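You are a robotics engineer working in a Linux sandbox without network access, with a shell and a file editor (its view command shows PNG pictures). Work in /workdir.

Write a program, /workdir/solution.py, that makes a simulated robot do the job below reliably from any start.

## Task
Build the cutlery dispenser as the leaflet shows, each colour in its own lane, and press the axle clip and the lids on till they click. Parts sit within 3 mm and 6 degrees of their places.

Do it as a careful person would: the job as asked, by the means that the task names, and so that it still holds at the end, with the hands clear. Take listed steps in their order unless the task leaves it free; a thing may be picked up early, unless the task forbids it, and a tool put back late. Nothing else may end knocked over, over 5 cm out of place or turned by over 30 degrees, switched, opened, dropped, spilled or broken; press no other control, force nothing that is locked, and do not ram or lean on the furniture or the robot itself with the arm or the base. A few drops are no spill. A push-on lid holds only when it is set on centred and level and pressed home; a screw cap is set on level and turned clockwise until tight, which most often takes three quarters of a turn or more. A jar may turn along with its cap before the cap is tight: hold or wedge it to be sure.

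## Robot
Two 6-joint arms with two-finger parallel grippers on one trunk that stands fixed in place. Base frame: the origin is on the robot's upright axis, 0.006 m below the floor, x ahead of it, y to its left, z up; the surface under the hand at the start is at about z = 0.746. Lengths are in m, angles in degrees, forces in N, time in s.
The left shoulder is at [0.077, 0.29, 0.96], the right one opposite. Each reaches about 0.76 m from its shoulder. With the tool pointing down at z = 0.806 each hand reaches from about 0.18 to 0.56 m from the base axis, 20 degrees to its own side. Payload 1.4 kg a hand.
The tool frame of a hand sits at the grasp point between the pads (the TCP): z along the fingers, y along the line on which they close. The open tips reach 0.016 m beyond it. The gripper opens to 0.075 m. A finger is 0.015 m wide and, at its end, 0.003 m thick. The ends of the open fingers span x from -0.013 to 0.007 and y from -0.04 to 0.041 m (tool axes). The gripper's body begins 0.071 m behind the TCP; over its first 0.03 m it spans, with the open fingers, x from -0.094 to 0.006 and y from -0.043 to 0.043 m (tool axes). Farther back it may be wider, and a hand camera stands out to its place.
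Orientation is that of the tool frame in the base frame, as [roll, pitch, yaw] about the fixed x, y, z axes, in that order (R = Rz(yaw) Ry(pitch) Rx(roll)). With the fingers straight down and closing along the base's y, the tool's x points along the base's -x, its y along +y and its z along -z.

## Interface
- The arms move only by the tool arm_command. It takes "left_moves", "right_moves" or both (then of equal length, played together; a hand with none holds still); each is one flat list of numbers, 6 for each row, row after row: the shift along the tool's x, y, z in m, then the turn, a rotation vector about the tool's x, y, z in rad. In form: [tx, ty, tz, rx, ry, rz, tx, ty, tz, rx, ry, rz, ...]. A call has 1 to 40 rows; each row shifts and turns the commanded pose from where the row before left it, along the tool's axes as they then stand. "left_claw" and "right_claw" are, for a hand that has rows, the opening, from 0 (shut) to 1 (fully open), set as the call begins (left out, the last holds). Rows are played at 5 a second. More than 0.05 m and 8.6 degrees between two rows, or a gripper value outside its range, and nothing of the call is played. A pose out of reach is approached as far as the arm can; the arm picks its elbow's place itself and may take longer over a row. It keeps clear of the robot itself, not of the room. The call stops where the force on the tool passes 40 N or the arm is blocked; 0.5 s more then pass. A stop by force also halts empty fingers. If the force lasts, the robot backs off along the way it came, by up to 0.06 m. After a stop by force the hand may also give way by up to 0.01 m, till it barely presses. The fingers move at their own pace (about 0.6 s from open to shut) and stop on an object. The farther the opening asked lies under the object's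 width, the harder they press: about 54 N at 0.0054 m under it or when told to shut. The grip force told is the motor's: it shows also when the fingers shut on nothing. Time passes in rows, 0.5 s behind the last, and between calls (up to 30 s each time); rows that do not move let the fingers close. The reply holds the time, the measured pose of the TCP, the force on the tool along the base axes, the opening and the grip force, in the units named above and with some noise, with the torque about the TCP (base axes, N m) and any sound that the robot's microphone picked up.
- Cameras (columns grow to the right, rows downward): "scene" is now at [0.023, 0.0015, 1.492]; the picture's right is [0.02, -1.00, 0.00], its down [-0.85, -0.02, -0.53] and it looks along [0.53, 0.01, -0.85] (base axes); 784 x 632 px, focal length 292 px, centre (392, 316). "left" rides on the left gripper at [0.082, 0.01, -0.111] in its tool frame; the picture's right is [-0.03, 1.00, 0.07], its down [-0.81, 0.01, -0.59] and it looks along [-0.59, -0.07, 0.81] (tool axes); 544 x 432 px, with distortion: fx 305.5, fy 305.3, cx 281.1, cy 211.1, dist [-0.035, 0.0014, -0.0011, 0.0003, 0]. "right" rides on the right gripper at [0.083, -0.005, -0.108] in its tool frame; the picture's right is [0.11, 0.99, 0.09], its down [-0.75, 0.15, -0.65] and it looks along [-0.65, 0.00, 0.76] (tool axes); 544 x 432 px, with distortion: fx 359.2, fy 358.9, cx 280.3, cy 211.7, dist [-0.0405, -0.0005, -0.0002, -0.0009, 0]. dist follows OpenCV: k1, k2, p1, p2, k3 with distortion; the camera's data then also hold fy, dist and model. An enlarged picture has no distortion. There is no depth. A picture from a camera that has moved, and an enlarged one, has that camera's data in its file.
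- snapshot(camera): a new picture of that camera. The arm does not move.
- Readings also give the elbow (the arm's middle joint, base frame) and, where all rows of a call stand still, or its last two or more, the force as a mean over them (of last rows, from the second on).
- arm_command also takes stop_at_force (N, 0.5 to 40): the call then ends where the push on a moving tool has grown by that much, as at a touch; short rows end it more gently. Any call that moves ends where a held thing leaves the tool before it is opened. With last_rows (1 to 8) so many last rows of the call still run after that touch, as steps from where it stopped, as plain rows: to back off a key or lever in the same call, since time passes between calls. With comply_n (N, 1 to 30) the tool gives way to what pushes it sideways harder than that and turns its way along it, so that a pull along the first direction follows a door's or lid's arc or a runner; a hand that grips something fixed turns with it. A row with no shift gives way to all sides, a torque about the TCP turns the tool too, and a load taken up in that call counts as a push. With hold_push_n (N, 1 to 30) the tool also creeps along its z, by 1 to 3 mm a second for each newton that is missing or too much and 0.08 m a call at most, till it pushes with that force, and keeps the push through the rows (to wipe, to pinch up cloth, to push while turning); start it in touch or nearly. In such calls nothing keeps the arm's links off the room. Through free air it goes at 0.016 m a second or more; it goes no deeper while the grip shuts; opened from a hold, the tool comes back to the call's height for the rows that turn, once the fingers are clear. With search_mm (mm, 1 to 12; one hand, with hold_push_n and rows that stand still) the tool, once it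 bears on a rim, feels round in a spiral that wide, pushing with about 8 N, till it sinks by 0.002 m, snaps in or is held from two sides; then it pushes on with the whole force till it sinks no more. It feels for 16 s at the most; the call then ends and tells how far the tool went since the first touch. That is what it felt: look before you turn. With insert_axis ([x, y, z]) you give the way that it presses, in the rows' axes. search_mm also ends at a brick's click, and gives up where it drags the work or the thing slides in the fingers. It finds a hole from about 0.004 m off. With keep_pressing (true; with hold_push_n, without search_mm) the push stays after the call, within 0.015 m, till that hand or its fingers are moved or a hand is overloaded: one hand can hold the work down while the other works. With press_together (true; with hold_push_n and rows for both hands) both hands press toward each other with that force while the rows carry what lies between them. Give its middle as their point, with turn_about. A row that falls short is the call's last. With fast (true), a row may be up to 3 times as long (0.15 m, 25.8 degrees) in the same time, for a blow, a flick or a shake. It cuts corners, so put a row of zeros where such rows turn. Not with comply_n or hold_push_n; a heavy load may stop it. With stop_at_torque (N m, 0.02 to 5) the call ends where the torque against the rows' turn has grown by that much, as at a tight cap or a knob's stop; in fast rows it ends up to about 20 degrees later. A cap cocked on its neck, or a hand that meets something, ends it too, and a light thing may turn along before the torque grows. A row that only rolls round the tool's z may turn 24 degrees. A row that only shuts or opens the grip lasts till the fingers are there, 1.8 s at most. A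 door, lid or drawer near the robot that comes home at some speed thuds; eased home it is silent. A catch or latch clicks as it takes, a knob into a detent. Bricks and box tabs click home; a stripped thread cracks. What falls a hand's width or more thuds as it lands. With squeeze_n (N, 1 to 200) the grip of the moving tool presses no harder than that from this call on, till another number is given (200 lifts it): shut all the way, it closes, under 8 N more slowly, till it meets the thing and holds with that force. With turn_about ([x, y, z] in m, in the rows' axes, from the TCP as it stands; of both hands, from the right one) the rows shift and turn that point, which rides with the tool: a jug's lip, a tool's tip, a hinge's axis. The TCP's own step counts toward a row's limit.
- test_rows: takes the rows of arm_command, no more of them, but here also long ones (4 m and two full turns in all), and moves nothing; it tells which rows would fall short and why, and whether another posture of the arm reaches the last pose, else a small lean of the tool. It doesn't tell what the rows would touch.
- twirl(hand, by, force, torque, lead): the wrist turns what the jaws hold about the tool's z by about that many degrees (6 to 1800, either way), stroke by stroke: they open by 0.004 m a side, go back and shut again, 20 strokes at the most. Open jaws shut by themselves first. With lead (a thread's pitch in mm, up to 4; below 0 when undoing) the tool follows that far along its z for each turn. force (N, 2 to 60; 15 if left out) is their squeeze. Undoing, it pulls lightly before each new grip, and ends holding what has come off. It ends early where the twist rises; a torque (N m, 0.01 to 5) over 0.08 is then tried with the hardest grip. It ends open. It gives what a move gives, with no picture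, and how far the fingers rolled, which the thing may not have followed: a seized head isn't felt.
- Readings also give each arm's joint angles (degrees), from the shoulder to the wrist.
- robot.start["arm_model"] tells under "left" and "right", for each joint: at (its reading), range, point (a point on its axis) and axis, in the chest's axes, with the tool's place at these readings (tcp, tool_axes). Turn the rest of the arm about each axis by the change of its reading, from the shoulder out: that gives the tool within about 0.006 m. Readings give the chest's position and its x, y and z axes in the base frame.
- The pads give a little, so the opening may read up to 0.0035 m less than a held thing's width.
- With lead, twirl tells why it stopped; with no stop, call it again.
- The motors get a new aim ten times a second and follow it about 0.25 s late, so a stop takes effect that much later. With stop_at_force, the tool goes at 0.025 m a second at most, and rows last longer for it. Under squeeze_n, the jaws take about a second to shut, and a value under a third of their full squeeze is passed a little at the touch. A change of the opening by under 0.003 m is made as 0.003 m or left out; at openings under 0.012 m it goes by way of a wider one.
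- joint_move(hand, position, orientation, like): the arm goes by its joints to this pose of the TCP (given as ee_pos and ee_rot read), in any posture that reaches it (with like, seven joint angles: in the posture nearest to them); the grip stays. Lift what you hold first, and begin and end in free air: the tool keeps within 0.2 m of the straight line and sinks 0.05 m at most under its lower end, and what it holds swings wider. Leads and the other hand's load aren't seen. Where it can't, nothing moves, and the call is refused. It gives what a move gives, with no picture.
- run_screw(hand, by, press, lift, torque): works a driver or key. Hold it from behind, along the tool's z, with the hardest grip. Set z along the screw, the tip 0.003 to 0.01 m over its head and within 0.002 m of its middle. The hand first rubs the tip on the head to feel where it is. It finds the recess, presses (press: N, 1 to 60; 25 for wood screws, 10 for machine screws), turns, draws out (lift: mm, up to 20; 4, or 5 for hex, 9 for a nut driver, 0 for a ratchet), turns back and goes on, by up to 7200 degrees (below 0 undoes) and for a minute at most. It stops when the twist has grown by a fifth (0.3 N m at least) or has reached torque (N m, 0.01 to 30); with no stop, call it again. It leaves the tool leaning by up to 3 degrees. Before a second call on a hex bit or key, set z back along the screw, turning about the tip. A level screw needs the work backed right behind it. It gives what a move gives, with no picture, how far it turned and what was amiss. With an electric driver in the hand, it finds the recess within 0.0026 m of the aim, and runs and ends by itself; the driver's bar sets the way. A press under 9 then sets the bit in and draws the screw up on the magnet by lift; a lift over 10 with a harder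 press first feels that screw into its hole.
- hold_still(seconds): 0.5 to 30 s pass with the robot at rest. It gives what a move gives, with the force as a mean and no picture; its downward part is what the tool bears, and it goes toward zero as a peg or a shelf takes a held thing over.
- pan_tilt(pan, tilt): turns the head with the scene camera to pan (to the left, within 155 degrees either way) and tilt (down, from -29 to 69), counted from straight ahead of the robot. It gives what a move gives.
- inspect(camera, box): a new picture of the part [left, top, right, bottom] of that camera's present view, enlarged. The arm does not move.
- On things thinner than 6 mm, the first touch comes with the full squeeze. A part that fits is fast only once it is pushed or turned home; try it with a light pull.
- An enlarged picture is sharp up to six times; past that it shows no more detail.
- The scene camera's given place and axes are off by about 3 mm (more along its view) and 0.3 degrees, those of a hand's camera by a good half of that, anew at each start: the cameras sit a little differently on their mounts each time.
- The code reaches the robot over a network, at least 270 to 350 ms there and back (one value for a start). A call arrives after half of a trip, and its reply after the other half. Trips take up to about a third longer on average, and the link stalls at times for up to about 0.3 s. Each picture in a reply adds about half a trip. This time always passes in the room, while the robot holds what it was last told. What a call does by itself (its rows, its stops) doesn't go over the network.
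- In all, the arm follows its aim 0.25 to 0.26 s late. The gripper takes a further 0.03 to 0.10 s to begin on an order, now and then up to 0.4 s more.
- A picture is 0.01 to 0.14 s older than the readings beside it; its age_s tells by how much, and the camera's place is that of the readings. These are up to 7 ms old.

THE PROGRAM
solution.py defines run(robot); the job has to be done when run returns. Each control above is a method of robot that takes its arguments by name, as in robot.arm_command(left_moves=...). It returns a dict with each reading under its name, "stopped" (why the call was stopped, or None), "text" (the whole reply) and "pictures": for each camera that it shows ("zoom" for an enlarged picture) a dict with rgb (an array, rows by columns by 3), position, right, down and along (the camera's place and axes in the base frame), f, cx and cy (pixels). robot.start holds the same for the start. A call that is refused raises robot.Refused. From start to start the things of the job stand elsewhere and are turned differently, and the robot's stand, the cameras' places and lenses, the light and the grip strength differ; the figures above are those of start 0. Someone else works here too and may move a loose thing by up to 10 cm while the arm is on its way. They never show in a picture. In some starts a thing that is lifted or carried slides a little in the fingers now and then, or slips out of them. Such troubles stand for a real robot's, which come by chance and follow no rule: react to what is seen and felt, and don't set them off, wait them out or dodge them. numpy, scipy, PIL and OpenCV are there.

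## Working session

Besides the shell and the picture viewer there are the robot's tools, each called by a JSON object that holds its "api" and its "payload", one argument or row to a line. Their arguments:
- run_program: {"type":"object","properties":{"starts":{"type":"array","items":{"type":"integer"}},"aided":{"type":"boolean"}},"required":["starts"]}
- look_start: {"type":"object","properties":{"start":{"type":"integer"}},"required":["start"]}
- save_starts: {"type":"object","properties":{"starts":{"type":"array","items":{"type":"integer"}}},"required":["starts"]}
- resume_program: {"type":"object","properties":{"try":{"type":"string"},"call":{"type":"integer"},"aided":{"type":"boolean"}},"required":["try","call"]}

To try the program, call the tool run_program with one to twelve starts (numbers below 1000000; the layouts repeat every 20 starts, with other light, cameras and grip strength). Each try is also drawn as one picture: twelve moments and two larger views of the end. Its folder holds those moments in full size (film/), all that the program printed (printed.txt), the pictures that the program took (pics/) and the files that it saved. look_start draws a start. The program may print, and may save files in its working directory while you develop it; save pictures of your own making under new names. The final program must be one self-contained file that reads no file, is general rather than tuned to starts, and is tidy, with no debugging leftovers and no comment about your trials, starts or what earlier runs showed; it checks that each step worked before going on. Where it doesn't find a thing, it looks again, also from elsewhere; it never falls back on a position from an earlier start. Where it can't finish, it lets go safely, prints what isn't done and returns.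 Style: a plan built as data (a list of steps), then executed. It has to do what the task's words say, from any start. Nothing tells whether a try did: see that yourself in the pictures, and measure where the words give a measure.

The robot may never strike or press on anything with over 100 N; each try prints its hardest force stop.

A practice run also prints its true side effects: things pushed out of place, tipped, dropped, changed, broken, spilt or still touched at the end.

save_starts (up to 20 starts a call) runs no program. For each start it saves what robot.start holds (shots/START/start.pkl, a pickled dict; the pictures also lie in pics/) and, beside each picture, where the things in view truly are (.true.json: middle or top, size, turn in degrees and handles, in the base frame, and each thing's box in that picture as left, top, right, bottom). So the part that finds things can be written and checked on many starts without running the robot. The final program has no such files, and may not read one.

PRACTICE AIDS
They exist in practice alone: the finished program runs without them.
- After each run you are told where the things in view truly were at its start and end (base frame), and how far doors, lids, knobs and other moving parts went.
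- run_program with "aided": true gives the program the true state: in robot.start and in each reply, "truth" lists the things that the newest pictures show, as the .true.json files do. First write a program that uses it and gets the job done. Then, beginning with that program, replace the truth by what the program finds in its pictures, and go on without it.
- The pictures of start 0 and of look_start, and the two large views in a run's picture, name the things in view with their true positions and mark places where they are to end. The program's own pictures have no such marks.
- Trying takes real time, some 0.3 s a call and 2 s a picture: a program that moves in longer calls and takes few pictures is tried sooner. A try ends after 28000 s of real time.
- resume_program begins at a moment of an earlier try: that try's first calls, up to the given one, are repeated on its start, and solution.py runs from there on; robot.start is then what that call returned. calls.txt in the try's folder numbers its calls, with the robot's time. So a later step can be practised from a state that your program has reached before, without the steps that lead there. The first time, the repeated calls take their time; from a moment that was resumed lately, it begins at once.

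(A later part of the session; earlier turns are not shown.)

```bash
cd /workdir && cat src/f_planner.py src/g_eyes.py
```

```text
# ---------------------------------------------------------------- grips and ways

@dataclass(frozen=True, eq=False)
class Grip:
    """Where the fingertips' lower corner lies on a part (kit millimetres) and how the hand stands."""
    corner: np.ndarray
    width: float
    cost: float
    play: float = 0.012

    def tool(self, world):
        return world.sized(self.corner) @ shift(*-FINGER_CORNER)

    def swing(self, world, skew):
        """How the part moves when fingers that come askew by that angle close on it."""
        pivot = shift(*self.tool(world)[:3, 3])
        return pivot @ spin(z=skew) @ inverse(pivot)

    def slid_to(self, world, held):
        """This grip as it is now, with the part at that frame in the tool's axes."""
        corner = inverse(held) @ shift(*FINGER_CORNER)
        return Grip(pose(corner[:3, :3], corner[:3, 3] / world.scale / MM), self.width, 0, self.play)

    def fits(self, world, opening):
        """Whether shut fingers that read this opening can have the part between them."""
        return opening > 0.3 * MM and abs(opening + MM - self.width * world.scale * MM) < 3.5 * MM

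    def opening(self, world):
        return min(self.width * world.scale * MM + self.play, FULL_OPENING)


@dataclass(frozen=True)
class Hold:
    cost: float
    side: str
    grip: Grip
    likeness: np.ndarray
    skew: float = 0.0


@dataclass(frozen=True)
class Handling:
    grips: list
    likenesses: list     # the turns that leave the part as it is
    squeeze: float       # N
    weight: float        # N
    depth: float         # how far the part sinks into its seat, in kit millimetres
    tolerance: float     # how well it has to be lined up for that, in millimetres
    leading: np.ndarray  # its points that have to be lined up
    dip: float = 0.0     # without a lead-in, one side goes first, by a roll of so many degrees, and finds its wall
    catch: float = 0.0   # how far short of its seat it stops without a push, in millimetres
    leeway: float = 2.3  # how far off it may seem when it is in its seat, in millimetres
    berth: float = 0.0   # how far to the left it keeps, clear of a wall, until it is lined up, in millimetres
    way_out: tuple = (0, 0, 1)
    makeshifts: tuple = ()  # grips that only serve to pick the part up or to pass it on

    @property
    def any_grips(self):
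        return [*self.grips, *self.makeshifts]

    def sideways(self, count):
        """A direction across the way out, another one for each count."""
        return turn(2.4 * count * np.array(self.way_out))[:, 1 if self.way_out[2] else 2]


def pinches(axes, tilts, width, cost=6):
    """Grips that close along the y of some axes with the pads' middle at their origin, the hand either way round."""
    return [Grip(axes @ spin(y=180 - tilt) @ spin(z=roll) @ shift(6, 0, 6), width, cost) for tilt in tilts for roll in (0, 180)]


EITHER_WAY = [pose(), spin(z=180)]

HANDLING = {
    "tray": Handling([Grip(hand_at((-27.4, -5 * yaw / 90, 8), yaw, tilt), 2.5, abs(tilt - 15) / 30)
                      for yaw in (90, -90) for tilt in range(5, 50, 10)]
                     + [Grip(hand_at((-5, -93.6, 8), yaw, tilt), 2.5, 2) for yaw in (0, 180) for tilt in (30, 40)],
                     EITHER_WAY, 30, 0.4, 5, 1.2, level(28, 94, 0)),
    "lever": Handling([Grip(hand_at((-38 + tilt / 15, 0, z), 0, tilt), 40, abs(tilt - 20) / 40 + (z > 0))
                       for z in (-3, 2) for tilt in range(5, 60, 5)],
                      [pose()], 200, 0.2, 21, 0.9, level(6, 20, -6), dip=3.5,
                      makeshifts=(*pinches(pose(), range(0, 360, 20), 40), *pinches(shift(-38, 0, 8), range(0, 360, 20), 40),
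                                  *pinches(shift(y=-12) @ spin(x=90), (-30, 0, 30), 17.4),
                                  *pinches(shift(y=12) @ spin(x=-90), (-30, 0, 30), 17.4))),
    "axle": Handling([Grip(hand_at((0, y, z), 90, tilt), width, cost + abs(tilt - 40) / 20) for tilt in (30, 35, 40, 45)
                      for y, z, width, cost in ((100, -7, 6, 0), (90, -4.5, 6, 4), (-12, -7, 17.4, 2))],
                     [spin(y=roll) for roll in range(0, 360, 10)], 200, 0.5, AXLE_LENGTH, 0.7,
                     np.array([[0, AXLE_LENGTH, 0]] * 9 + [[0, 0, 0]]), way_out=(0, -1, 0)),
    "clip": Handling([Grip(hand_at((tilt / 10 - 3, 0, 28.5), 0, tilt), 5.8, tilt / 40) for tilt in range(0, 60, 5)]
                     + [Grip(hand_at((0, tilt / 7 - 6.5, 28), 90, tilt), 21.8, 4 + tilt / 40) for tilt in range(0, 50, 10)],
                     EITHER_WAY, 200, 0.05, 13, 0.7, level(8, 1, 3), catch=3.5, berth=4,
                     makeshifts=(*pinches(shift(0, -4.2, 18) @ spin(z=90), (85, 90, 95), 21.8),
                                 *pinches(shift(-3, 0, 14), (90, 120, 150, 180), 5.8))),
    "magazine": Handling([Grip(hand_at((x, 0, 84), 0, tilt), 43.8, abs(x) / 15 + tilt / 60)
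                          for x in (0, -15, -30, -45, -60) for tilt in range(30, 90, 5)],
                         EITHER_WAY, 200, 1.5, 22, 1.0, level(86, 20, 0), leeway=5),
    "lid": Handling([Grip(hand_at((x, 0, 3), 0, tilt), 49.6, abs(x) / 60 + tilt / 60)
                     for x in (-30, -50, -70) for tilt in range(20, 80, 5)],
                    EITHER_WAY, 35, 0.3, LID_SKIRT, 0.7, level(88, 22, 0), catch=4),
}

PRESSES = [Grip(hand_at((0, 0, LID_HEIGHT), yaw, tilt), 0, tilt / 8, 0)
           for yaw in range(-90, 90, 15) for tilt in range(10, 80, 5)]

BACKDROP = Shape([box((235, 300), (-700, 700), (0, 350))], spacing=40)


def raised(frame, height):
    return shift(z=height) @ frame


def drawn_up(tool, distance):
    """The tool's frame after it has risen without moving toward either finger."""
    return shift(*distance * unit(UP - tool[2, 1] * tool[:3, 1] - 0.01 * tool[:3, 2])) @ tool


def drawn_back(tool, distance):
    """The tool's frame after it has moved back along the middle of its fingers."""
    return tool @ shift(*distance * unit([-0.2, 0, -1]))


def resting(side):
    return hand_at((0.22, 0.52 if side == "left" else -0.52, 1.0))


class Planner:
    """Chooses grips and finds ways that keep the arms and their loads clear of everything."""

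    ENOUGH = 0.025
    HANDOVER_COST = 4

    def __init__(self, world):
        self.world = world

    def obstacles(self, side, without=()):
        world = self.world
        solids = {part: (part.shape, world.enlarged(world.frame(part))) for part in world.parts if part != world.held(side)}
        if STAND in solids:
            solids["backdrop"] = BACKDROP, solids[STAND][1]
        solids["pedestal"] = PEDESTAL, pose()
        solids.update(world.arm_solids(other(side)))
        solids.update({(part, "rest"): (RESTS[part.kind], world.enlarged(frame))
                       for part, frame in world.laid_out.items() if part.kind in RESTS})
        return [(shape, np.linalg.inv(frame)) for name, (shape, frame) in solids.items() if name not in without]

    def room(self, moving, obstacles, enough=ENOUGH, floor=math.inf):
        """The least clearance of shapes, each at several frames, from the obstacles and the boards."""
        boards = min(self.world.frame("table")[2, 3] + 8 * MM * self.world.scale, floor)
        least = enough
        for shape, frames in moving:
            least = min(least, (frames[:, 2, :3] @ shape.corners.T + frames[:, 2, 3:]).min() - boards)
            for obstacle, back in obstacles:
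                if least < -0.005:
                    return least
                if obstacle is not PEDESTAL or shape is not LIMBS[1]:
                    least = obstacle.clearance(shape, back @ frames, least).min()
        return least

    def strain(self, side, part, grip, frames, obstacles):
        """How awkward it is to hold a part at these frames; infinite where it can't be done."""
        world = self.world
        postures = world.posture(side, np.array(frames) @ grip.tool(world))
        slack = world.chain[side].slack(postures).min()
        if slack < 2:
            return math.inf
        solids = list(world.arm_solids(side, postures, grip.opening(world)).values())
        fingers = self.room(solids[:2], obstacles, floor=carry(frames[0], part.shape.corners * world.scale)[:, 2].min())
        own_load = [(part.shape, np.linalg.inv(world.enlarged(frames[0])))]
        body = min(self.room(solids[2:], obstacles), self.room([(shape, at[:1]) for shape, at in solids[2:4]], own_load))
        if fingers < 0 or body < 0.003:
            return math.inf
        stretch = max(0.0, 70 - postures[:, 2].min() / DEG)
        roll = abs((frames[0] @ grip.corner)[2, 1])
        return max(0, 10 - slack) / 3 + (stretch / 20) ** 2 + max(0, 3 - fingers / MM) + max(0, 12 - body / MM) / 4 + roll

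    def holds(self, part, frames, grips=None, sides=SIDES, skew=0.0):
        """The ways to hold a part at all of these frames, the easiest first."""
        world, handling, holds = self.world, HANDLING[part.kind], []
        for side in sides:
            obstacles = self.obstacles(side, [part, *world.arm_solids(other(side))])
            for likeness, grip in itertools.product(handling.likenesses, grips or handling.grips):
                strain = self.strain(side, part, grip, np.array(frames) @ likeness @ grip.swing(world, skew), obstacles)
                if strain < math.inf:
                    holds.append(Hold(strain + grip.cost / 2 + abs(skew) / 4, side, grip, likeness, skew))
        return sorted(holds, key=lambda hold: hold.cost)

    def takes(self, part):
        """The ways to take a lying part. Where room is short, the hand may come askew."""
        frame, takes = self.world.frame(part), []
        for skew in (0, 7, -7, 14, -14):
            if sum(take.cost < 3 for take in takes) < 3 and (not skew or frame[2, 2] > 0.9):
                takes += self.holds(part, [frame, raised(frame, 0.04)], HANDLING[part.kind].any_grips, skew=skew)
        return sorted(takes, key=lambda take: take.cost)

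    def can_seat(self, side, part, frame):
        """Whether the hand can bring its part to a frame, the way it holds it now."""
        world = self.world
        posture = world.posture(side, frame @ inverse(world.value[part]))
        obstacles = self.obstacles(side, world.arm_solids(other(side)))
        return (world.chain[side].slack(posture) > 0
                and self.room(world.arm_solids(side, posture[None]).values(), obstacles) > -1.5 * MM)

    def can_go(self, side, tool):
        """Whether the arm reaches a frame with ease."""
        return self.world.chain[side].slack(self.world.posture(side, tool)) > 3

    def go_together(self, giver, part, given, taken, grip, extra=0.0):
        """Whether two hands have room to hold one part at these tool frames."""
        world, opening = self.world, grip.opening(self.world)
        needed = min(0.12 * part.shape.radius - 2 * MM, 0.012) + extra
        return all(shape.clearance(theirs, (inverse(frame) @ their_frame)[None], self.ENOUGH)[0] > needed
                   for theirs, their_frame in world.hand_solids(other(giver), taken, opening).values()
                   for shape, frame in world.hand_solids(giver, given, opening).values())

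    def passing(self, part, given, grip):
        """The hold in which the other hand can take a part over with a grip, if there is one."""
        for likeness in HANDLING[part.kind].likenesses:
            tools = given.grip.tool(self.world), likeness @ grip.tool(self.world)
            if self.go_together(given.side, part, *tools, grip, MM) and self.meeting(given.side, part, *tools) is not None:
                return Hold(0, other(given.side), grip, likeness)
        return None

    def relay(self, part, takes, puts):
        """The holds that lead from taking a part to seating it and the likeness in which it is seated, if there are any."""
        ways = [(take, put) for take in takes for put in puts if take.side != put.side or take.grip is put.grip]
        ways.sort(key=lambda way: way[0].cost + way[1].cost + self.HANDOVER_COST * (way[0].side != way[1].side))
        for take, put in ways:
            holds = [take] if take.side == put.side else [take, self.passing(part, take, put.grip)]
            if holds[-1]:
                return holds, put.likeness
        return None

    def clearings(self, part, faces):
        """Frames in which the part can lie where flat parts have lain."""
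        world, obstacles = self.world, self.obstacles("left", [part, *self.world.arm_solids("right")])
        for former, place in world.laid_out.items():
            if former.kind in ("tray", "lid", "magazine"):
                lengthwise = place[:3, np.ptp(former.shape.corners, axis=0).argmax()]
                for face, along, yaw in itertools.product(faces, (0, -0.06, 0.06), range(0, 360, 30)):
                    corners = carry(face, part.shape.corners * world.scale)
                    lying = shift(*-corners.mean(0)[:2], -corners[:, 2].min()) @ face
                    frame = shift(*along * lengthwise) @ place @ spin(z=yaw) @ lying
                    if self.room([(part.shape, world.enlarged(frame)[None])], obstacles, floor=0) > 0.012:
                        yield frame

    def stopover(self, part, takes, puts, faces):
        """A hold to take the part with and a frame to set it down at, best one from which it can be seated."""
        obstacles = self.obstacles("left", [part, *self.world.arm_solids("right")])

        def strain(hold, frame):
            return self.strain(hold.side, part, hold.grip, [frame, raised(frame, 0.04)], obstacles) + hold.cost

        best = math.inf, None, None
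        for frame in self.clearings(part, faces):
            cost, index = min((strain(take, frame), index) for index, take in enumerate(takes[:12:3]))
            if cost < best[0]:
                cost += min([20] + [strain(put, frame @ likeness)
                                    for put in puts[:6] for likeness in HANDLING[part.kind].likenesses])
                best = min(best, (cost, takes[3 * index], frame), key=lambda way: way[0])
        if best[1] is None:
            raise Setback(f"there is no room to set the {part} down")
        return best[1:]

    def meeting(self, giver, part, given, taken):
        """The giving tool's frame at which the other hand can take a part over, if there is one."""
        world, taker = self.world, other(giver)
        tools = np.array([hand_at((x, -0.04 * inward(giver), z), inward(giver) * yaw, tilt) for x in (0.32, 0.37)
                          for z in (0.94, 0.99) for yaw in range(0, 150, 10) for tilt in range(0, 100, 10)])
        parts = tools @ inverse(given)
        postures = {giver: [world.posture(giver, tools)],
                    taker: [world.posture(taker, drawn_back(parts @ taken, way)) for way in (0, 0.06)]}
        slack = np.min([world.chain[side].slack(angles) for side in SIDES for angles in postures[side]], axis=0)
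        obstacles = self.obstacles(giver, [part, *world.arm_solids(taker)])
        for index in np.argsort(50 * tools[:, 2, 3] - 20 * parts[:, 2, 2] - np.minimum(slack, 20))[:60]:
            moving = [(part.shape, world.enlarged(parts[index:index + 1]))]
            for side in SIDES:
                moving += world.arm_solids(side, np.array(postures[side])[:, index]).values()
            if slack[index] > 5 and self.room(moving, obstacles) > 0.02:
                return tools[index]
        return None

    def viewpoint(self, side, points, yaw, tilt, distance, through=(), busy=()):
        """A free tool frame from which the hand's camera sees some points, about from that way and distance.

        Some things may be in the way of the look, and the other hand may need room at some more frames.
        """
        world, obstacles = self.world, self.obstacles(side)
        for tool in busy:
            solids = world.arm_solids(other(side), world.posture(other(side), tool), FULL_OPENING).values()
            obstacles += [(shape, inverse(frame)) for shape, frame in solids]
        own = world.arm_solids(side)
        screens = {name: solid for name, solid in world.solids().items() if name not in (*own, *through)}
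        changes = itertools.product(range(-5, 6), range(-3, 6), range(-1, 4))
        for aside, flatter, farther in sorted(changes, key=np.linalg.norm):
            attitude = hand_at((0, 0, 0), yaw + 12 * aside, tilt + 10 * flatter)
            seen = carry(attitude @ world.mount[side], (distance + 0.05 * farther) * unit([0, -0.3, 1]))
            tool = shift(*(points.mean(0) - seen)) @ attitude
            posture = world.posture(side, tool)
            if (world.chain[side].slack(posture) > 6
                    and world.hidden(side, tool @ world.mount[side], points, screens).mean() < 0.4
                    and self.room_along(side, posture[None], obstacles) >= self.ENOUGH):
                return tool
        return None

    def room_along(self, side, postures, obstacles, enough=ENOUGH):
        world = self.world
        moving = list(world.arm_solids(side, postures).values())
        load = world.held(side)
        if load:
            moving.insert(0, (load.shape, world.enlarged(world.tool_at(side, postures) @ world.value[load])))
        return self.room(moving, obstacles, enough)

    def route(self, side, target):
        """Postures that lead the tool to a frame."""
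        world, obstacles = self.world, self.obstacles(side)
        chain, start, end = world.chain[side], world.angles[side], world.posture(side, target)
        if chain.slack(end) < -1:
            raise Setback(f"the {side} arm does not reach")
        ends = np.array([world.frame(side), target])
        margins = (0.055, 0.035, 0.018, 0.008) if world.held(side) else (0.03, 0.018, 0.008)
        at_ends = [self.room_along(side, posture[None], obstacles, margins[0]) for posture in (start, end)]

        def passable(vias, margin):
            stops = [start, *vias, end]
            postures = np.vstack([np.linspace(a, b, 3 + int(np.abs(b - a).max() / (2.5 * DEG)))
                                  for a, b in zip(stops, stops[1:])])
            away = np.linalg.norm(world.tool_at(side, postures)[:, None, :3, 3] - ends[:, :3, 3], axis=2)
            needed = np.minimum((np.array(at_ends) - 0.002 + (0.2 + 5 * margin) * away).min(1), margin)
            needed = np.floor(needed / 0.002) * 0.002
            return all(self.room_along(side, postures[needed == need], obstacles, need + MM) >= need
                       for need in np.unique(needed)[::-1])

        def detours(random_ones):
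            yield ends[:0]
            for height in np.arange(0.015, 0.2, 0.025):
                for back in (0, 0.05, 0.12):
                    vias = shift(-back) @ ends
                    vias[:, 2, 3] = np.maximum(ends[:, 2, 3], ends[:, 2, 3].min() + height)
                    yield from (vias[:1], vias[1:], vias)
            for _ in range(random_ones):
                yield np.array([shift(*world.rng.uniform((-0.2, -0.1, 0), (0.03, 0.1, 0.2))) @ end for end in ends])

        for margin in margins:
            for frames in detours(150 if margin < 0.02 else 20):
                vias = [world.posture(side, frame) for frame in frames]
                if all(chain.slack(via) > 1 for via in vias) and passable(vias, margin):
                    return [*vias, end]
        raise Setback(f"no clear way for the {side} arm")


# ---------------------------------------------------------------- looking

class Eyes:
    """Takes pictures and brings what they show into the world."""

    def __init__(self, robot, world):
        self.robot, self.world = robot, world
        self.whole = {camera: View(camera, picture) for camera, picture in robot.start["pictures"].items()}

    def view(self, camera, points=None):
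        """A new picture, enlarged to the neighbourhood of these points if there are any."""
        picture, whole = None, self.whole[camera]
        if points is not None:
            local = carry(inverse(self.world.frame(f"{camera} camera")), points)
            pixels, border = whole.project(local), 0.018 * whole.focal / np.maximum(local[:, 2:], 0.05)
            low, high = np.maximum((pixels - border).min(0), 0), np.minimum((pixels + border).max(0), whole.size)
            share = max(((high - low) / whole.size).max(), 1 / 6)
            if share < 0.8:
                corner = np.clip((low + high - share * whole.size) / 2, 0, (1 - share) * whole.size)
                part = np.r_[corner, corner + share * whole.size].tolist()
                picture = self.robot.inspect(camera=camera, box=part)["pictures"]["zoom"]
        view = View(camera, picture or self.robot.snapshot(camera=camera)["pictures"][camera])
        self.world.read_view(view)
        return view

    def corners(self, part):
        return carry(self.world.frame(part), part.shape.bounds * self.world.scale)

    def match(self, views, part):
        """How well the part's model fits the pictures, or None if it is out of sight."""
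        return self.world.fit(views, [part]).get(part)

    def rematch(self, views, part, sigmas, axes=None):
        """Matches a part that has most likely stayed where it was, but may have moved by that much."""
        world = self.world
        before = world.value, world.covariance.copy()
        stayed = self.match(views, part)
        if stayed is None:
            return None
        after, (world.value, world.covariance) = (world.value, world.covariance), before
        world.unsettle(part, sigmas, axes)
        moved = self.match(views, part) or 0
        if moved > max(stayed + 0.07, world.GOOD_MATCH):
            return moved
        world.value, world.covariance = after
        return stayed

    def rematch_held(self, views, part):
        """Matches a part that may have slid in the fingers or, if it fits badly, have swung round in them."""
        world, tool = self.world, self.world.frame(self.world.parent[part])
        score = self.rematch(views, part, SLID, tool)
        if score is not None and score < 0.63:
            best, before = (score + 0.1, world.value, world.covariance), (world.value, world.covariance)
            pads = inverse(world.value[part]) @ shift(z=0.008)
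            for angle in range(20, 360, 20):
                world.value, world.covariance = before[0].copy(), before[1].copy()
                world.reframe(part, pads @ spin(y=angle) @ inverse(pads))
                world.unsettle(part, SLID, tool)
                best = max(best, (self.match(views, part) or 0, world.value, world.covariance), key=lambda fit: fit[0])
            score = score if best[1] is before[0] else best[0]
            world.value, world.covariance = best[1:]
        if score is not None and score < 0.47:
            raise Setback(f"the {part} is not in the hand as it was")

    def overview(self):
        """Overlapping pictures of the whole work area."""
        return [self.view("scene", box((0.28, 0.75), (y - 0.27, y + 0.27), (0.74, 0.8))) for y in (0.33, 0, -0.33)]

    def best_find(self, part, views, lyings, sigmas):
        """Seeks a part that lies in one of some ways, and checks the best finds in close-ups."""
        world, checked = self.world, []
        finds = [find for view in views for lying in lyings for find in world.spot(view, part, lying, sigmas)]
        finds.sort(key=lambda find: -find[0])
        for score, frame in finds[:6]:
            fresh = all(gap(frame, known)[0] > 0.008 or frame[2, :3] @ known[2, :3] < 0.99 for _, known, _, _ in checked)
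            if score > max(0.4, finds[0][0] - 0.12) and fresh:
                world.place(part, frame, sigmas)
                view = self.view("scene", self.corners(part)) if views[0].camera == "scene" else views[0]
                checked.append((world.credit(view, part), frame, sigmas, view))
        world.forget(part)
        return max(checked, key=lambda find: find[0], default=(0, None, None, None))

    def locate(self, part, views):
        """Seeks a part as it was laid out and then, unless that is convincing, as it may have fallen."""
        world, size = self.world, self.world.scale * MM
        table = world.frame("table")[2, 3]
        find = self.best_find(part, views, [shift(z=table + LAID_OUT[part.kind] * size)], FOUND)
        for ground in (5, TOP, DECK + MAGAZINE_HEIGHT)[:3 if part in LIDS else 2]:
            if find[0] < world.SURE_MATCH:
                lyings = [shift(z=table + ground * size - carry(face, part.shape.corners * world.scale)[:, 2].min()) @ face
                          for face in FACES[part.kind]]
                fallen = self.best_find(part, views, lyings, FALLEN)
                find = fallen if fallen[0] > find[0] + 0.06 else find
        score, frame, sigmas, view = find
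        if score > world.GOOD_MATCH:
            world.place(part, frame, sigmas)
            self.match([view], part)

    def patch(self, view, points):
        """The pixels that lie between some points."""
        pixels = np.rint(view.project(carry(inverse(self.world.frame(f"{view.camera} camera")), points))).astype(np.int32)
        return cv2.fillConvexPoly(np.zeros(view.rgb.shape[:2], np.uint8), cv2.convexHull(pixels), 1) > 0

    def views_of(self, part):
        """New pictures from the cameras that should see a part."""
        world, solids = self.world, self.world.solids()
        return [self.view(camera, None if camera in SIDES else self.corners(part)) for camera, whole in self.whole.items()
                if len(world.outline(whole, part, solids)) > (8 if camera in SIDES else 3)]

    def lanes(self):
        """Each colour's lane, read from the labels on the stand."""
        world = self.world
        labels = [carry(world.frame(STAND), lane_label(lane) * world.scale * MM) for lane in LANES]
        view = self.view("scene", np.vstack(labels))
        votes = {(colour, lane): view.tint(colour)[self.patch(view, label)].mean()
                 for colour in COLOURS for lane, label in zip(LANES, labels)}
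        orders = [dict(zip(order, LANES)) for order in itertools.permutations(COLOURS)]
        return max(orders, key=lambda order: sum(votes[pair] for pair in order.items()))
```

```bash
cd /workdir && cat src/d_world.py src/e_arm.py
```

```text
# ---------------------------------------------------------------- what is known of the scene

def spreads(millimetres, degrees):
    return np.r_[np.broadcast_to(millimetres, 3) * MM, np.broadcast_to(degrees, 3) * DEG]


class Filter:
    """Named values, each a vector or a frame, with one covariance over all of them."""

    def __init__(self):
        self.value, self.slot = {}, {}
        self.covariance = np.zeros((0, 0))

    def reset(self, key, value, sigmas):
        if key not in self.slot:
            self.slot[key] = len(self.covariance) + np.arange(len(sigmas))
            self.covariance = np.pad(self.covariance, (0, len(sigmas)))
        self.value[key] = value
        self.covariance[self.slot[key]] = self.covariance[:, self.slot[key]] = 0
        self.loosen(key, sigmas)

    def loosen(self, key, sigmas):
        """Adds doubt: one standard deviation for each entry, or a matrix of such columns."""
        root = np.diag(sigmas) if np.ndim(sigmas) == 1 else sigmas
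        self.covariance[np.ix_(self.slot[key], self.slot[key])] += root @ root.T

    def redefine(self, key, value, jacobian):
        """Makes a value a function of the present ones."""
        self.value[key] = value
        self.covariance[self.slot[key]] = jacobian @ self.covariance
        self.covariance[:, self.slot[key]] = self.covariance @ jacobian.T

    def picker(self, key):
        rows = np.zeros((len(self.slot[key]), len(self.covariance)))
        rows[np.arange(len(rows)), self.slot[key]] = 1
        return rows

    def stepped(self, values, step):
        return {key: nudged(value, step[self.slot[key]]) if value.ndim == 2 else value + step[self.slot[key]]
                for key, value in values.items()}

    def observe(self, jacobian, surprise, sigmas):
        shared = jacobian @ self.covariance
        gain = np.linalg.solve(shared @ jacobian.T + np.diag(np.square(sigmas)), shared).T
        self.value = self.stepped(self.value, gain @ surprise)
        self.covariance = self.covariance - gain @ shared


class World(Filter):
    """The frames of hands, cameras and parts. A part's frame is kept relative to what carries it."""

    DRIFT = np.array([0.13, 0.13, 0.18, 0.2, 0.16, 0.14]) * DEG
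    BACKLASH = np.array([0.15, 0, 0, 0, 0.06, 0.05]) * DEG
    SAG = np.array([0, 0.5, 0.5, 2, 4, 0]) * DEG
    GOOD_MATCH, SURE_MATCH = 0.5, 0.7

    def __init__(self, start):
        super().__init__()
        self.rng = np.random.default_rng(0)
        self.parent = {"table": None, "scene camera": None}
        self.chain, self.angles, self.opening, self.mount, self.backlash = {}, {}, {}, {}, {}
        self.first_places = {}
        self.reset("scale", np.ones(1), [0.05])
        self.reset("table", shift(z=0.742), spreads((0, 0, 8), (0.15, 0.15, 0)))
        for side in SIDES:
            self._add_arm(side, start)

    def _add_arm(self, side, start):
        chain = self.chain[side] = Chain(start["arm_model"][side], start["chest position"])
        self.angles[side] = np.radians(start[f"{side}_joint angles"])[JOINTS]
        self.backlash[side] = np.zeros(6)
        self.reset((side, "offsets"), np.zeros(6), np.array([0.6, 0.6, 0.6, 3.5, 1.8, 3]) * DEG)
        self.reset((side, "drift"), np.zeros(6), self.DRIFT)
        self.reset((side, "sag"), self.SAG, self.SAG)
        self.reset((side, "base"), shift(*chain.points[0]), np.zeros(6))
        # The readings are about right at the fingertips, however far the wrist's angles are off.
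        at_tips = np.linalg.solve(twists(shift(*chain.home_tool[:3, 3])), chain.screws(chain.HOME))
        at_tips[3:] = at_tips[:, :3] = 0
        self.redefine((side, "base"), self.value[side, "base"], -at_tips @ self.picker((side, "offsets")))
        self.loosen((side, "base"), spreads((4, 6, 3), (0.25, 0.3, 0)))
        self.read_arm(side, start)
        self.mount[side] = inverse(chain.tool(self.angles[side])) @ camera_frame(start["pictures"][side])
        self.parent[f"{side} camera"] = side
        self.reset(f"{side} camera", self.mount[side], spreads((1.7, 1.7, 3), 0.2))

    # ---- readings

    def read_arm(self, side, reply):
        rotation = Rotation.from_euler("xyz", reply[f"{side}_ee_rot"], degrees=True).as_matrix()
        self.opening[side] = reply[f"{side}_gripper_width"]
        self._read_tool(side, pose(rotation, reply[f"{side}_ee_pos"]), np.radians(reply[f"{side}_joint angles"])[JOINTS])

    def read_view(self, view):
        if view.camera in SIDES:
            self._read_tool(view.camera, view.given @ inverse(self.mount[view.camera]), self.angles[view.camera])
        elif "scene camera" not in self.value:
            self.reset("scene camera", view.given, spreads((3, 3, 5), 0.3))

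    def _read_tool(self, side, frame, angles):
        chain, key = self.chain[side], (side, "drift")
        tool = chain.tool(angles)
        weights = 1 / spreads(0.1, 0.05)
        rates = np.linalg.solve(twists(tool), chain.screws(angles)) * weights[:, None]
        angles = angles + np.linalg.solve(rates.T @ rates + np.eye(6) / (0.3 * DEG) ** 2,
                                          rates.T @ (weights * step_between(tool, frame)))
        travel, self.angles[side] = angles - self.angles[side], angles
        self.backlash[side] = np.clip(self.backlash[side] - 0.7 * travel, -self.BACKLASH, self.BACKLASH)
        moved = np.maximum(np.abs(travel) - 0.08 * DEG, 0)
        memory = np.exp(-moved.sum() / (60 * DEG) - np.minimum(moved, self.BACKLASH) / (1.5 * DEG))
        self.redefine(key, memory * self.value[key], memory[:, None] * self.picker(key))
        self.loosen(key, self.DRIFT * np.sqrt(1 - memory ** 2))

    # ---- frames

    @property
    def scale(self):
        return self.value["scale"][0]

    @property
    def parts(self):
        return [name for name in self.parent if isinstance(name, Part) and self.knows(name)]

    @property
    def laid_out(self):
        return {part: self.frame("table") @ place for part, place in self.first_places.items()}

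    def knows(self, name):
        return not isinstance(name, Part) or (name in self.parent and self.knows(self.parent[name]))

    def sized(self, frame):
        """A frame whose position is in the kit's nominal millimetres, in metres."""
        return pose(frame[:3, :3], frame[:3, 3] * self.scale * MM)

    def levers(self, side, angles):
        """The lever on which the hand's weight works at each joint."""
        chain = self.chain[side]
        screws = chain.screws(angles)
        return -(screws[:3].T + np.cross(screws[3:].T, carry(chain.tool(angles), [-0.04, 0, -0.09])))[:, 2]

    def joint_errors(self, side, angles):
        return (self.value[side, "offsets"] + self.value[side, "drift"] + self.backlash[side]
                + self.value[side, "sag"] * self.levers(side, angles))

    def footing(self, side):
        return self.value[side, "base"] @ shift(*-self.chain[side].points[0])

    def posture(self, side, tools):
        """The readings at which the tool truly is at a frame, or at each of some frames close together."""
        true = self.chain[side].solve(inverse(self.footing(side)) @ tools)
        return true - self.joint_errors(side, np.nan_to_num(true.reshape(-1, 6)[-1]) - self.value[side, "offsets"])

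    def links(self, side, angles):
        errors = self.joint_errors(side, np.reshape(angles, (-1, 6))[-1])
        return self.footing(side) @ self.chain[side].links(angles + errors)

    def tool_at(self, side, angles):
        return self.links(side, angles)[..., -1, :, :] @ self.chain[side].home_tool

    def frame(self, name):
        if name in SIDES:
            return self.tool_at(name, self.angles[name])
        if isinstance(name, tuple):
            side, sign = name
            return self.frame(side) @ shift(y=sign * self.opening[side] / 2)
        return np.eye(4) if name is None else self.frame(self.parent[name]) @ self.value[name]

    def jacobian(self, name):
        """How a frame moves in the base frame with each of the filter's entries."""
        if name is None:
            return np.zeros((6, len(self.covariance)))
        if isinstance(name, tuple):
            return self.jacobian(name[0])
        if name not in SIDES:
            return self.jacobian(self.parent[name]) + twists(self.frame(name)) @ self.picker(name)
        angles = self.angles[name]
        by_joint = twists(self.footing(name)) @ self.chain[name].screws(angles + self.joint_errors(name, angles))
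        joints = (self.picker((name, "offsets")) + self.picker((name, "drift"))
                  + self.levers(name, angles)[:, None] * self.picker((name, "sag")))
        return by_joint @ joints + twists(self.value[name, "base"]) @ self.picker((name, "base"))

    def doubt(self, name, relative_to, point=(0, 0, 0)):
        """The standard deviations of a point's place and of the turn, along the other frame's axes."""
        axes = pose(self.frame(relative_to)[:3, :3], carry(self.frame(name), point))
        rates = np.linalg.solve(twists(axes), self.jacobian(name) - self.jacobian(relative_to))
        return np.sqrt(np.abs(np.diag(rates @ self.covariance @ rates.T)))

    def place(self, part, frame, sigmas):
        self.parent[part] = "table"
        self.reset(part, inverse(self.frame("table")) @ frame, np.zeros(6))
        self.unsettle(part, sigmas)

    def unsettle(self, part, sigmas, axes=None):
        """Adds doubt along and about some axes; if none are given, upright ones through the part's middle."""
        frame = self.frame(part)
        axes = shift(*carry(frame, part.shape.middle * self.scale)) if axes is None else axes
        self.loosen(part, np.linalg.solve(twists(frame), twists(axes)) * sigmas)

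    def attach(self, part, carrier):
        frame = self.frame(part)
        self.redefine(part, inverse(self.frame(carrier)) @ frame,
                      np.linalg.solve(twists(frame), self.jacobian(part) - self.jacobian(carrier)))
        self.parent[part] = carrier

    def reframe(self, part, change):
        """Moves a part's frame, as to another one in which it looks the same."""
        self.redefine(part, self.value[part] @ change, twists(inverse(change)) @ self.picker(part))

    def forget(self, part):
        self.parent.pop(part, None)

    def held(self, side):
        return next((part for part in self.parts if self.parent[part] == side), None)

    # ---- solids

    def enlarged(self, frames):
        return frames * [self.scale, self.scale, self.scale, 1]

    def hand_solids(self, side, tool, opening):
        solids = {(side, sign): (shape, tool @ shift(y=sign * opening / 2)) for sign, shape in FINGERS.items()}
        return {**solids, (side, "palm"): (PALM, tool), f"{side} camera": (CAMERA_CASE, tool @ self.mount[side])}

    def arm_solids(self, side, angles=None, opening=None):
        """The arm's shapes by name, each with its frame in one posture or its frames in many."""
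        chain = self.chain[side]
        links = self.links(side, self.angles[side] if angles is None else angles)
        solids = self.hand_solids(side, links[..., -1, :, :] @ chain.home_tool,
                                  self.opening[side] if opening is None else opening)
        for joint, shape in LIMBS.items():
            solids[side, "limb", joint] = shape, links[..., joint, :, :] @ shift(*chain.points[joint])
        return solids

    def solids(self):
        parts = {part: (part.shape, self.enlarged(self.frame(part))) for part in self.parts}
        return {**parts, **self.arm_solids("left"), **self.arm_solids("right")}

    def is_borne(self, part):
        """Whether the part lies on the table, or else over the stand."""
        corners = carry(self.frame(part), part.shape.corners * self.scale)
        if corners[:, 2].min() < self.frame("table")[2, 3] + 0.03:
            return corners[:, 0].mean() < WORK_AREA[:, 0].max() - 0.07
        if not self.knows(STAND):
            return False
        x, y, _ = carry(inverse(self.frame(STAND)), corners.mean(0)) / self.scale / MM
        return FRONT - 15 < x < POCKET_BACK and abs(y) < SIDE

    def overlaps(self, part):
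        inside = carry(self.frame(part), (part.shape.probes + part.shape.middle) / 2 * self.scale)
        return any(known.shape.distance(carry(inverse(self.frame(known)), inside) / self.scale).min() < -4 * MM
                   for known in self.parts if known not in (part, TRAY) and (part != STAND or self.parent[known] == "table"))

    # ---- pictures

    def hidden(self, camera, eye, points, solids):
        """For each point, whether one of the solids lies between it and a camera at that place."""
        covered = np.zeros(len(points), bool)
        for name, (shape, frame) in solids.items():
            if name != f"{camera} camera" and len(points):
                margin = -0.4 if isinstance(name, Part) else 1.0 if shape in FINGERS.values() else 4.0
                shape, margin = (RAIL, 0) if name == (camera, "palm") else (shape, margin)
                back = np.linalg.inv(frame)
                covered |= shape.hides(carry(back, eye[:3, 3]), carry(back, points), margin * MM)
        return covered

    def outline(self, view, name, solids):
        eye = self.frame(f"{view.camera} camera")
        others = {key: solid for key, solid in solids.items() if key != name}
        hidden = functools.partial(self.hidden, view.camera, eye, solids=others)
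        if isinstance(name, Part):
            return Outline(view, eye, name.shape, self.frame(name), self.scale, name.colour, hidden)
        return Outline(view, eye, FINGERS[name[1]], self.frame(name), 1.0, "plain", hidden)

    def _sightings(self, views, names):
        solids, sightings = self.solids(), []
        for view, name in itertools.product(views, names):
            outline = self.outline(view, name, solids)
            if len(outline) >= 12:
                moves = self.jacobian(name) - self.jacobian(f"{view.camera} camera")
                sightings.append(Sighting(name, outline, np.vstack([moves, self.picker("scale") * isinstance(name, Part)])))
        return sightings

    def fit(self, views, names, keep=True):
        """Lays these things' models on some pictures. Returns, for each that shows, how well it matches."""
        before, size = self.value, len(self.covariance)
        sightings = self._sightings(views, names)
        if not sightings:
            return {}
        variances, axes = np.linalg.eigh(self.covariance)
        step = search(sightings, axes * np.sqrt(np.abs(variances)), self.rng)
        for widths in ((4, 3), (2.5, 1.5), (1, 0.5)):
            self.value, centre = self.stepped(before, step), step
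            sightings = self._sightings(views, names)
            for seen in sightings:
                seen.outline.find_edges(int(4 + 2 * widths[0]))
            for width in widths:
                information, pull, votes = np.zeros((size, size)), np.zeros(size), {}
                for seen in sightings:
                    weight, drag, score = seen.outline.evidence(seen.rates @ (step - centre), width)
                    votes[seen.name] = votes.get(seen.name, 0) + math.sqrt(len(seen.outline)) * np.array([score, 1])
                    if score > 0.35:
                        information += seen.rates.T @ weight @ seen.rates
                        pull += seen.rates.T @ drag
                narrowed = np.linalg.solve(np.eye(size) + self.covariance @ information, self.covariance)
                step = narrowed @ (pull + information @ centre)
        scores = {name: total / count for name, (total, count) in votes.items()}
        self.value = before
        if keep and scores and max(scores.values()) > self.GOOD_MATCH:
            self.value, self.covariance = self.stepped(before, step), (narrowed + narrowed.T) / 2
        return scores

    def credit(self, view, part):
        """How well a part that has been placed on trial matches a picture, and how much of it shows."""
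        to_camera = inverse(self.frame(f"{view.camera} camera")) @ self.frame(part)
        share = view.shows(view.project(carry(to_camera, part.shape.probes * self.scale))).mean()
        if part == AXLE:
            head = carry(to_camera, AXLE_HEAD * self.scale)
            share *= 0.5 + 0.5 * read_at(dark_spots(view, head[2]), view.project(head[None])).item()
        return share * self.fit([view], [part], keep=False).get(part, 0)

    def unclaimed_tint(self, view, part):
        """The part's colour in the picture, less what other known parts account for."""
        tint = view.tint(part.colour).copy()
        if part == TRAY:
            tint *= view.hsv[2] > 0.6 * np.percentile(view.hsv[2], 90)
        to_camera = inverse(self.frame(f"{view.camera} camera"))
        for known in self.parts:
            if known != part and known.colour == part.colour and known != STAND:
                corners = view.project(carry(to_camera @ self.frame(known), known.shape.corners * self.scale))
                hull = cv2.convexHull(np.rint(corners).astype(np.int32))
                cv2.polylines(cv2.fillConvexPoly(tint, hull, 0), [hull], True, 0, 3)
        return tint

    def spot(self, view, part, lying, sigmas):
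        """Seeks a part all over the table. Returns the likely frames, each with how well it matches."""
        finds, eye = [], self.frame(f"{view.camera} camera")
        for frame in scan(view, eye, part, lying, self.scale, self.unclaimed_tint(view, part), self.rng):
            self.place(part, frame, sigmas)
            if self.is_borne(part) and not self.overlaps(part):
                finds.append((self.credit(view, part), frame))
        self.forget(part)
        return finds


FOUND = spreads((3, 3, 0.8), (0.4, 0.4, 3))
FALLEN = spreads(5, 4)
NUDGED = spreads((6, 6, 0.3), (0.2, 0.2, 4))
SLID = spreads((5, 0.4, 5), (0.5, 8, 0.5))


# ---------------------------------------------------------------- moving an arm

class Setback(Exception):
    """Something went wrong that another try may put right."""


class Arm:
    """Moves one arm through postures, allowing for the give and the friction of its joints."""

    STIFFNESS = np.array([80.0, 80, 80, 10, 10, 10])
    FRICTION = np.array([0.3, 0.05, 0.4, 0.5, 0.58, 0.58]) * DEG
    FRICTION_BY_LEVER = np.array([0, 2.9, 1.0, 4.0, 0, 0]) * DEG
    JERKINESS = np.array([0.13, 0.1, 0.25, 0.08, 0.08, 0.08]) * DEG
    MOST_BIAS = np.array([0, 2, 2, 3, 2, 0.5]) * DEG
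    JOINT_SETS = np.array(list(itertools.product((0, 1), repeat=6)))
    EMPTY = 0.0, np.zeros(3)
    NO_THRUST = np.zeros(3), np.zeros(3)

    def __init__(self, robot, world, side):
        self.robot, self.world, self.side = robot, world, side
        self.chain = world.chain[side]
        self.aim = self.angles.copy()
        self.extra_friction, self.bias = np.zeros(6), np.zeros(6)
        self.pressure = np.zeros(6)
        self.load = self.EMPTY
        self.heard_click = False

    def __str__(self):
        return f"{self.side} arm"

    @property
    def angles(self):
        return self.world.angles[self.side]

    @property
    def tool(self):
        return self.world.frame(self.side)

    @property
    def opening(self):
        return self.world.opening[self.side]

    def _read(self, reply):
        self.reply = reply
        self.heard_click |= any(sound in reply["text"] for sound in ("click", "snap"))
        for side in SIDES:
            self.world.read_arm(side, reply)

    def jump(self, frame):
        """Lets the robot find its own way to a frame of the readings."""
        turns = Rotation.from_matrix(frame[:3, :3]).as_euler("xyz", degrees=True)
        self._read(self.robot.joint_move(hand=self.side, position=frame[:3, 3].tolist(), orientation=turns.tolist()))
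        self.aim = self.chain.solve(frame)

    def send(self, aims, opening=None, **options):
        rows = []
        for aim in aims:
            distance, angle = gap(self.chain.tool(self.aim), self.chain.tool(aim))
            frames = self.chain.tool(np.linspace(self.aim, aim, 2 + int(max(distance / 0.045, angle / (7.5 * DEG)))))
            rows += [step_between(a, b) for a, b in zip(frames, frames[1:])]
            self.aim = aim
        if opening is not None:
            options[f"{self.side}_claw"] = float(np.clip(opening / FULL_OPENING, 0, 1))
        for first in range(0, len(rows), 40):
            moves = {f"{self.side}_moves": np.ravel(rows[first:first + 40]).tolist()}
            self._read(self.robot.arm_command(**moves, **options))
            stopped, fell_short = self.reply["stopped"], "out of reach" in self.reply["text"]
            if stopped or fell_short:
                self.stand_fast()
            if stopped or (fell_short and len(aims) > 1):
                raise Setback(f"the {self.side} arm was stopped: {stopped or 'out of reach'}")

    def stand_fast(self):
        """Makes the present posture the aim, from which further rows count."""
        self.aim, self.pressure = self.angles.copy(), np.zeros(6)
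        with contextlib.suppress(self.robot.Refused):
            self.jump(self.chain.tool(self.angles))

    def set_fingers(self, opening, squeeze=200):
        self.send([self.aim], opening, squeeze_n=squeeze)

    def give(self, angles, force, point):
        """How far the joints' aims must lead for the tool to exert a force at one of its points."""
        screws = self.chain.screws(angles)
        return screws.T @ np.r_[force, np.cross(carry(self.chain.tool(angles), point), force)] / self.STIFFNESS

    def _lead(self, angles):
        weight, centre = self.load
        return self.bias + self.give(angles, weight * UP, centre)

    def follow(self, postures, opening=None, thrust=None):
        """Goes through postures, one a row.

        In touch with something, a thrust (a force and a point of the tool) is given, and a joint that
        fell short tries harder. In free air there is none, and the arm learns from where its joints end up.
        """
        reached, sense = self.angles.copy(), np.zeros(6)
        far = np.abs(postures[-1] - reached).max() > 10 * DEG
        self.extra_friction *= 0.6 if far else 1
        band = self.FRICTION + self.FRICTION_BY_LEVER * np.abs(self.world.levers(self.side, postures[-1])) + self.extra_friction
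        strain = self.aim - self.angles - self._lead(self.angles) - self.pressure
        drag = np.clip(strain, -1.1 * band, 1.1 * band)
        insistence = 0 if thrust is None else 0.7 * DEG
        pressures = np.linspace(self.pressure, self.give(reached, *(thrust or self.NO_THRUST)), len(postures) + 1)[1:]
        aims = []
        for posture, self.pressure in zip(postures, pressures):
            moving = np.abs(posture - reached) > 0.05 * DEG
            sense = np.where(moving, np.sign(posture - reached), sense)
            drag = np.where(moving, sense * np.clip(sense * strain, band, band + insistence), drag)
            reached = np.where(moving, posture, reached)
            aims.append(reached + self._lead(reached) + drag + self.pressure)
        self.send(np.clip(aims + aims[-1:] * 2, *self.chain.limits.T), opening)
        if thrust is None:
            short = np.clip(reached - self.angles, -DEG, DEG) * np.abs(sense)
            self.bias = np.clip(self.bias + (0.4 if far else 0.3) * short, -self.MOST_BIAS, self.MOST_BIAS)
            self.extra_friction += (0.15 if far else 0.3) * short * sense
            self.extra_friction = np.clip(self.extra_friction, -0.3 * band, 0.6 * DEG)

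    def travel(self, postures, opening=None, pace=0.04):
        """Goes by the joints from posture to posture, easing in and out of each."""
        path = [self.angles]
        for posture in postures:
            distance, angle = gap(self.chain.tool(path[-1]), self.chain.tool(posture))
            shares = np.linspace(0, 1, 3 + int(1.3 * max(distance / pace, angle / (7 * DEG))))[1:, None]
            path += list(path[-1] + (posture - path[-1]) * (shares - 0.1 * np.sin(2 * math.pi * shares)))
        self.follow(path[1:], opening)

    def line(self, target, pace):
        """The postures on the straight way to a frame."""
        start = self.tool
        distance, angle = gap(start, target)
        shares = np.linspace(0, 1, 2 + int(max(distance, 0.15 * angle) / pace))[1:]
        postures = self.world.posture(self.side, np.array([nudged(start, step_between(start, target) * share)
                                                           for share in shares]))
        if self.chain.slack(postures).min() < -2:
            raise Setback(f"the {self.side} arm does not reach")
        return postures

    def glide(self, target, pace=0.008, thrust=None):
        self.follow(self.line(target, pace), thrust=thrust)

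    def correction(self, target, points, weights):
        """How far some points of the tool are off, and the joint step that best puts it right.

        A joint moves in jerks, so only those take part whose help is worth more than their jerk.
        """
        now, wanted = carry(self.tool, points), carry(target, points)
        screws = self.chain.screws(self.angles)
        rates = (screws[:3].T + np.cross(screws[3:].T, carry(self.chain.tool(self.angles), points)[:, None])) @ weights.T
        rates = np.vstack([np.vstack(rates.transpose(0, 2, 1)) / math.sqrt(len(points)), 0.015 * screws[3:]])
        miss = ((wanted - now) @ weights.T).ravel() / math.sqrt(len(points))
        errors = np.r_[miss, 0.015 * turn_vector(target @ inverse(self.tool))]
        sizes = np.linalg.norm(rates, axis=0)
        used = rates * self.JOINT_SETS[:, None]
        steps = np.linalg.solve(used.transpose(0, 2, 1) @ used + np.diag((0.05 * sizes) ** 2),
                                (errors @ used)[..., None])[..., 0]
        left = (((errors - steps @ rates.T) ** 2).sum(1) + ((0.05 * sizes * steps) ** 2).sum(1)
                + self.JOINT_SETS @ (self.JERKINESS * sizes) ** 2)
        return np.linalg.norm(miss), steps[1 + left[1:].argmin()]

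    def nudge(self, step, thrust=None):
        self.follow([self.angles + step / 2, self.angles + step], thrust=thrust)

    def settle(self, target, points, weights, tolerance, tries=6):
        """Brings some points of the tool to where they are with the tool at the target."""
        miss, step = self.correction(target, points, weights)
        for tried in range(tries):
            if miss < tolerance:
                break
            if miss > max(0.02 - 0.005 * tried, 0.006):
                raise Setback(f"the {self.side} arm is not where it was sent")
            self.nudge(step)
            miss, step = self.correction(target, points, weights)
        return miss

    def push(self, target, force, point, rows=3):
        """Holds the tool toward a frame and adds a force at one of its points."""
        self.follow(np.linspace(self.angles, self.line(target, 1.0)[-1], rows + 1)[1:], thrust=(force, point))
```

```bash
cd /workdir && grep -n -i -E "clip|axle|RESTS|SIDE|lever" src/b_models.py | head -60; sed -n '/^def axle/,/^def mag/p' src/b_models.py; cat dev/cl.py; cat dev/try1.py | head -80
```

```text
4:# Millimetres at the kit's nominal size. The stand's x runs to its back, from the lever slots' rear wall.
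8:FRONT, SIDE, DECK, TOP = -33.6, 105.0, 56.0, 77.7
12:MAGAZINE_HEIGHT, LID_HEIGHT, LID_SKIRT, CLIP_HEIGHT, AXLE_LENGTH = 109.4, 15.1, 8.0, 42.0, 227.5
22:        borders = [-SIDE] + [lane + sign * half for lane in LANES[::-1] for sign in (-1, 1)] + [SIDE]
25:    wide, walls, rim = (-SIDE, SIDE), (DECK, TOP), (TRAY_Z, 12.2)
28:              box((POCKET_BACK, 198), wide, walls), box((-25.4, 6.5), (SIDE, 124), (39.4, 55.1)),
30:              box((-97.8, FRONT), (97, SIDE), rim), box((-97.8, FRONT), (-97, -SIDE), rim)]
37:def lever_shape():
49:def clip_shape():
52:    flank = np.array([(10.55, 12.8), (10.9, 16), (10.9, CLIP_HEIGHT)])
58:    "lever": lever_shape(),
62:    "axle": Shape([rod((-16, 8.7), (0, 8.7)), rod((0, 3), (211, 3)), rod((211, 2), (220, 2)),
63:                   rod((220, 3), (223.5, 3), (AXLE_LENGTH, 1.2))], spacing=1),
64:    "clip": clip_shape(),
68:LAID_OUT = {"stand": 0, "lever": 17.2, "magazine": 7.8, "lid": 8.0, "tray": 8.0, "axle": 24.8, "clip": 7.9}
74:    "lever": [spin(y=-13), spin(y=159), spin(x=90), spin(x=-90), spin(y=-90)],
75:    "axle": [spin(x=-1.5)],
76:    "clip": [pose(), spin(x=90), spin(y=90)],
81:# The rests that stay on the boards when a part is taken.
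82:RESTS = {
83:    "axle": Shape([box((-12, 12), (y - 6, y + 6), (-17, 5)) for y in (40, 182)]),
84:    "clip": Shape([box((-13, 13), (sign * 3.3, sign * 13), (0, 14)) for sign in (-1, 1)]),
101:STAND, TRAY, AXLE, CLIP = Part("stand"), Part("tray"), Part("axle"), Part("clip", "red")
102:LEVERS, MAGAZINES, LIDS = ([Part(kind, colour) for colour in COLOURS] for kind in ("lever", "magazine", "lid"))
103:AXLE_HEAD = AXLE.shape.pieces[0].mean(0)
104:KIT = [STAND, *LIDS, *MAGAZINES, *LEVERS, TRAY, AXLE, CLIP]
109:SIDES = ("left", "right")
117:def other(side):
118:    return SIDES[1 - SIDES.index(side)]
121:def inward(side):
123:    return -1 if side == "left" else 1
151:    """An arm's geometry: a swivel, three parallel hinges, a side hinge and a roll."""
206:        turns = np.stack([bearing, lift, bend, pitch - lift - bend, -np.arcsin(np.clip(rest[..., 1, 2], -1, 1)),
import sys,glob,re,os
for d in sorted(sum([glob.glob('/workdir/runs/%s*'%a) for a in sys.argv[1:]],[])):
    T=open(d+'/log.txt').read()
    if 'snap_on clip' not in T: continue
    ax=re.findall(r'found axle \[ *\S+ +(\S+)',T)
    T=T[T.index('snap_on clip'):]; T=T[:T.find('CHECKPOINT put_in')]
    g=re.findall(r'close_on (\w)\w+ clip grip\(\[[^]]*\] z\[([^]]*)\]',T)[-1]
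    out=[];tries=0;k=0
    for l in T.split('\n'):
        v=re.findall(r'\[([^]]*)\]',l)
        if 'slide_in' in l: tries+=1; k=0
        if tries>2: break
        if 'snap\'' in l: out.append('SNAP')
        elif ' insert ' in l: out=out or ['']
        elif not out: continue
        elif 'let_go' in l: break
        elif re.search(r' mv . \d+ T',l):
            a=[float(x) for x in v[-1].split()]; k+=1
            if len(a)==6 and a[2]<11 and (k<4 or int(re.search(r' T(\d+)',l)[1])>4): out.append('%s(%.1f %.1f %.1f)'%(re.search(r' T(\d+)',l)[1],*a[:3]))
    print(os.path.basename(d)[9:],g[0],'edge' if abs(float(g[1].split()[1]))>.05 else 'face','ax',ax[-1:],' '.join(out)[:260])
CK=None
_run=run; _carry=carry_out
def carry_out(b,step):
    if step.action not in('unload','park','calibrate','survey','confirm'): checkpoint(b,step.action+'_'+str(step.subject))
    return _carry(b,step)
_print=print
def print(*a,**k):
    if 'file' not in k: log('SAY',*a)
    _print(*a,**k)
def run(robot):
    os.makedirs('v',exist_ok=True); robot=Tap(robot)
    try:
        if CK:
            b=STATE['b']=restore(robot,'/workdir/runs/%s/ck_%s.pkl'%CK); steps=assembly(b.lanes)
            work_off(b,steps[[(s.action+'_'+str(s.subject)).replace(' ','_') for s in steps].index(CK[1]):][:CK_N])
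        else: _run(robot)
    finally: checkpoint(STATE['b'],'end')
_init=Builder.__init__
def init(s,r): STATE['b']=s; _init(s,r)
Builder.__init__=init
```

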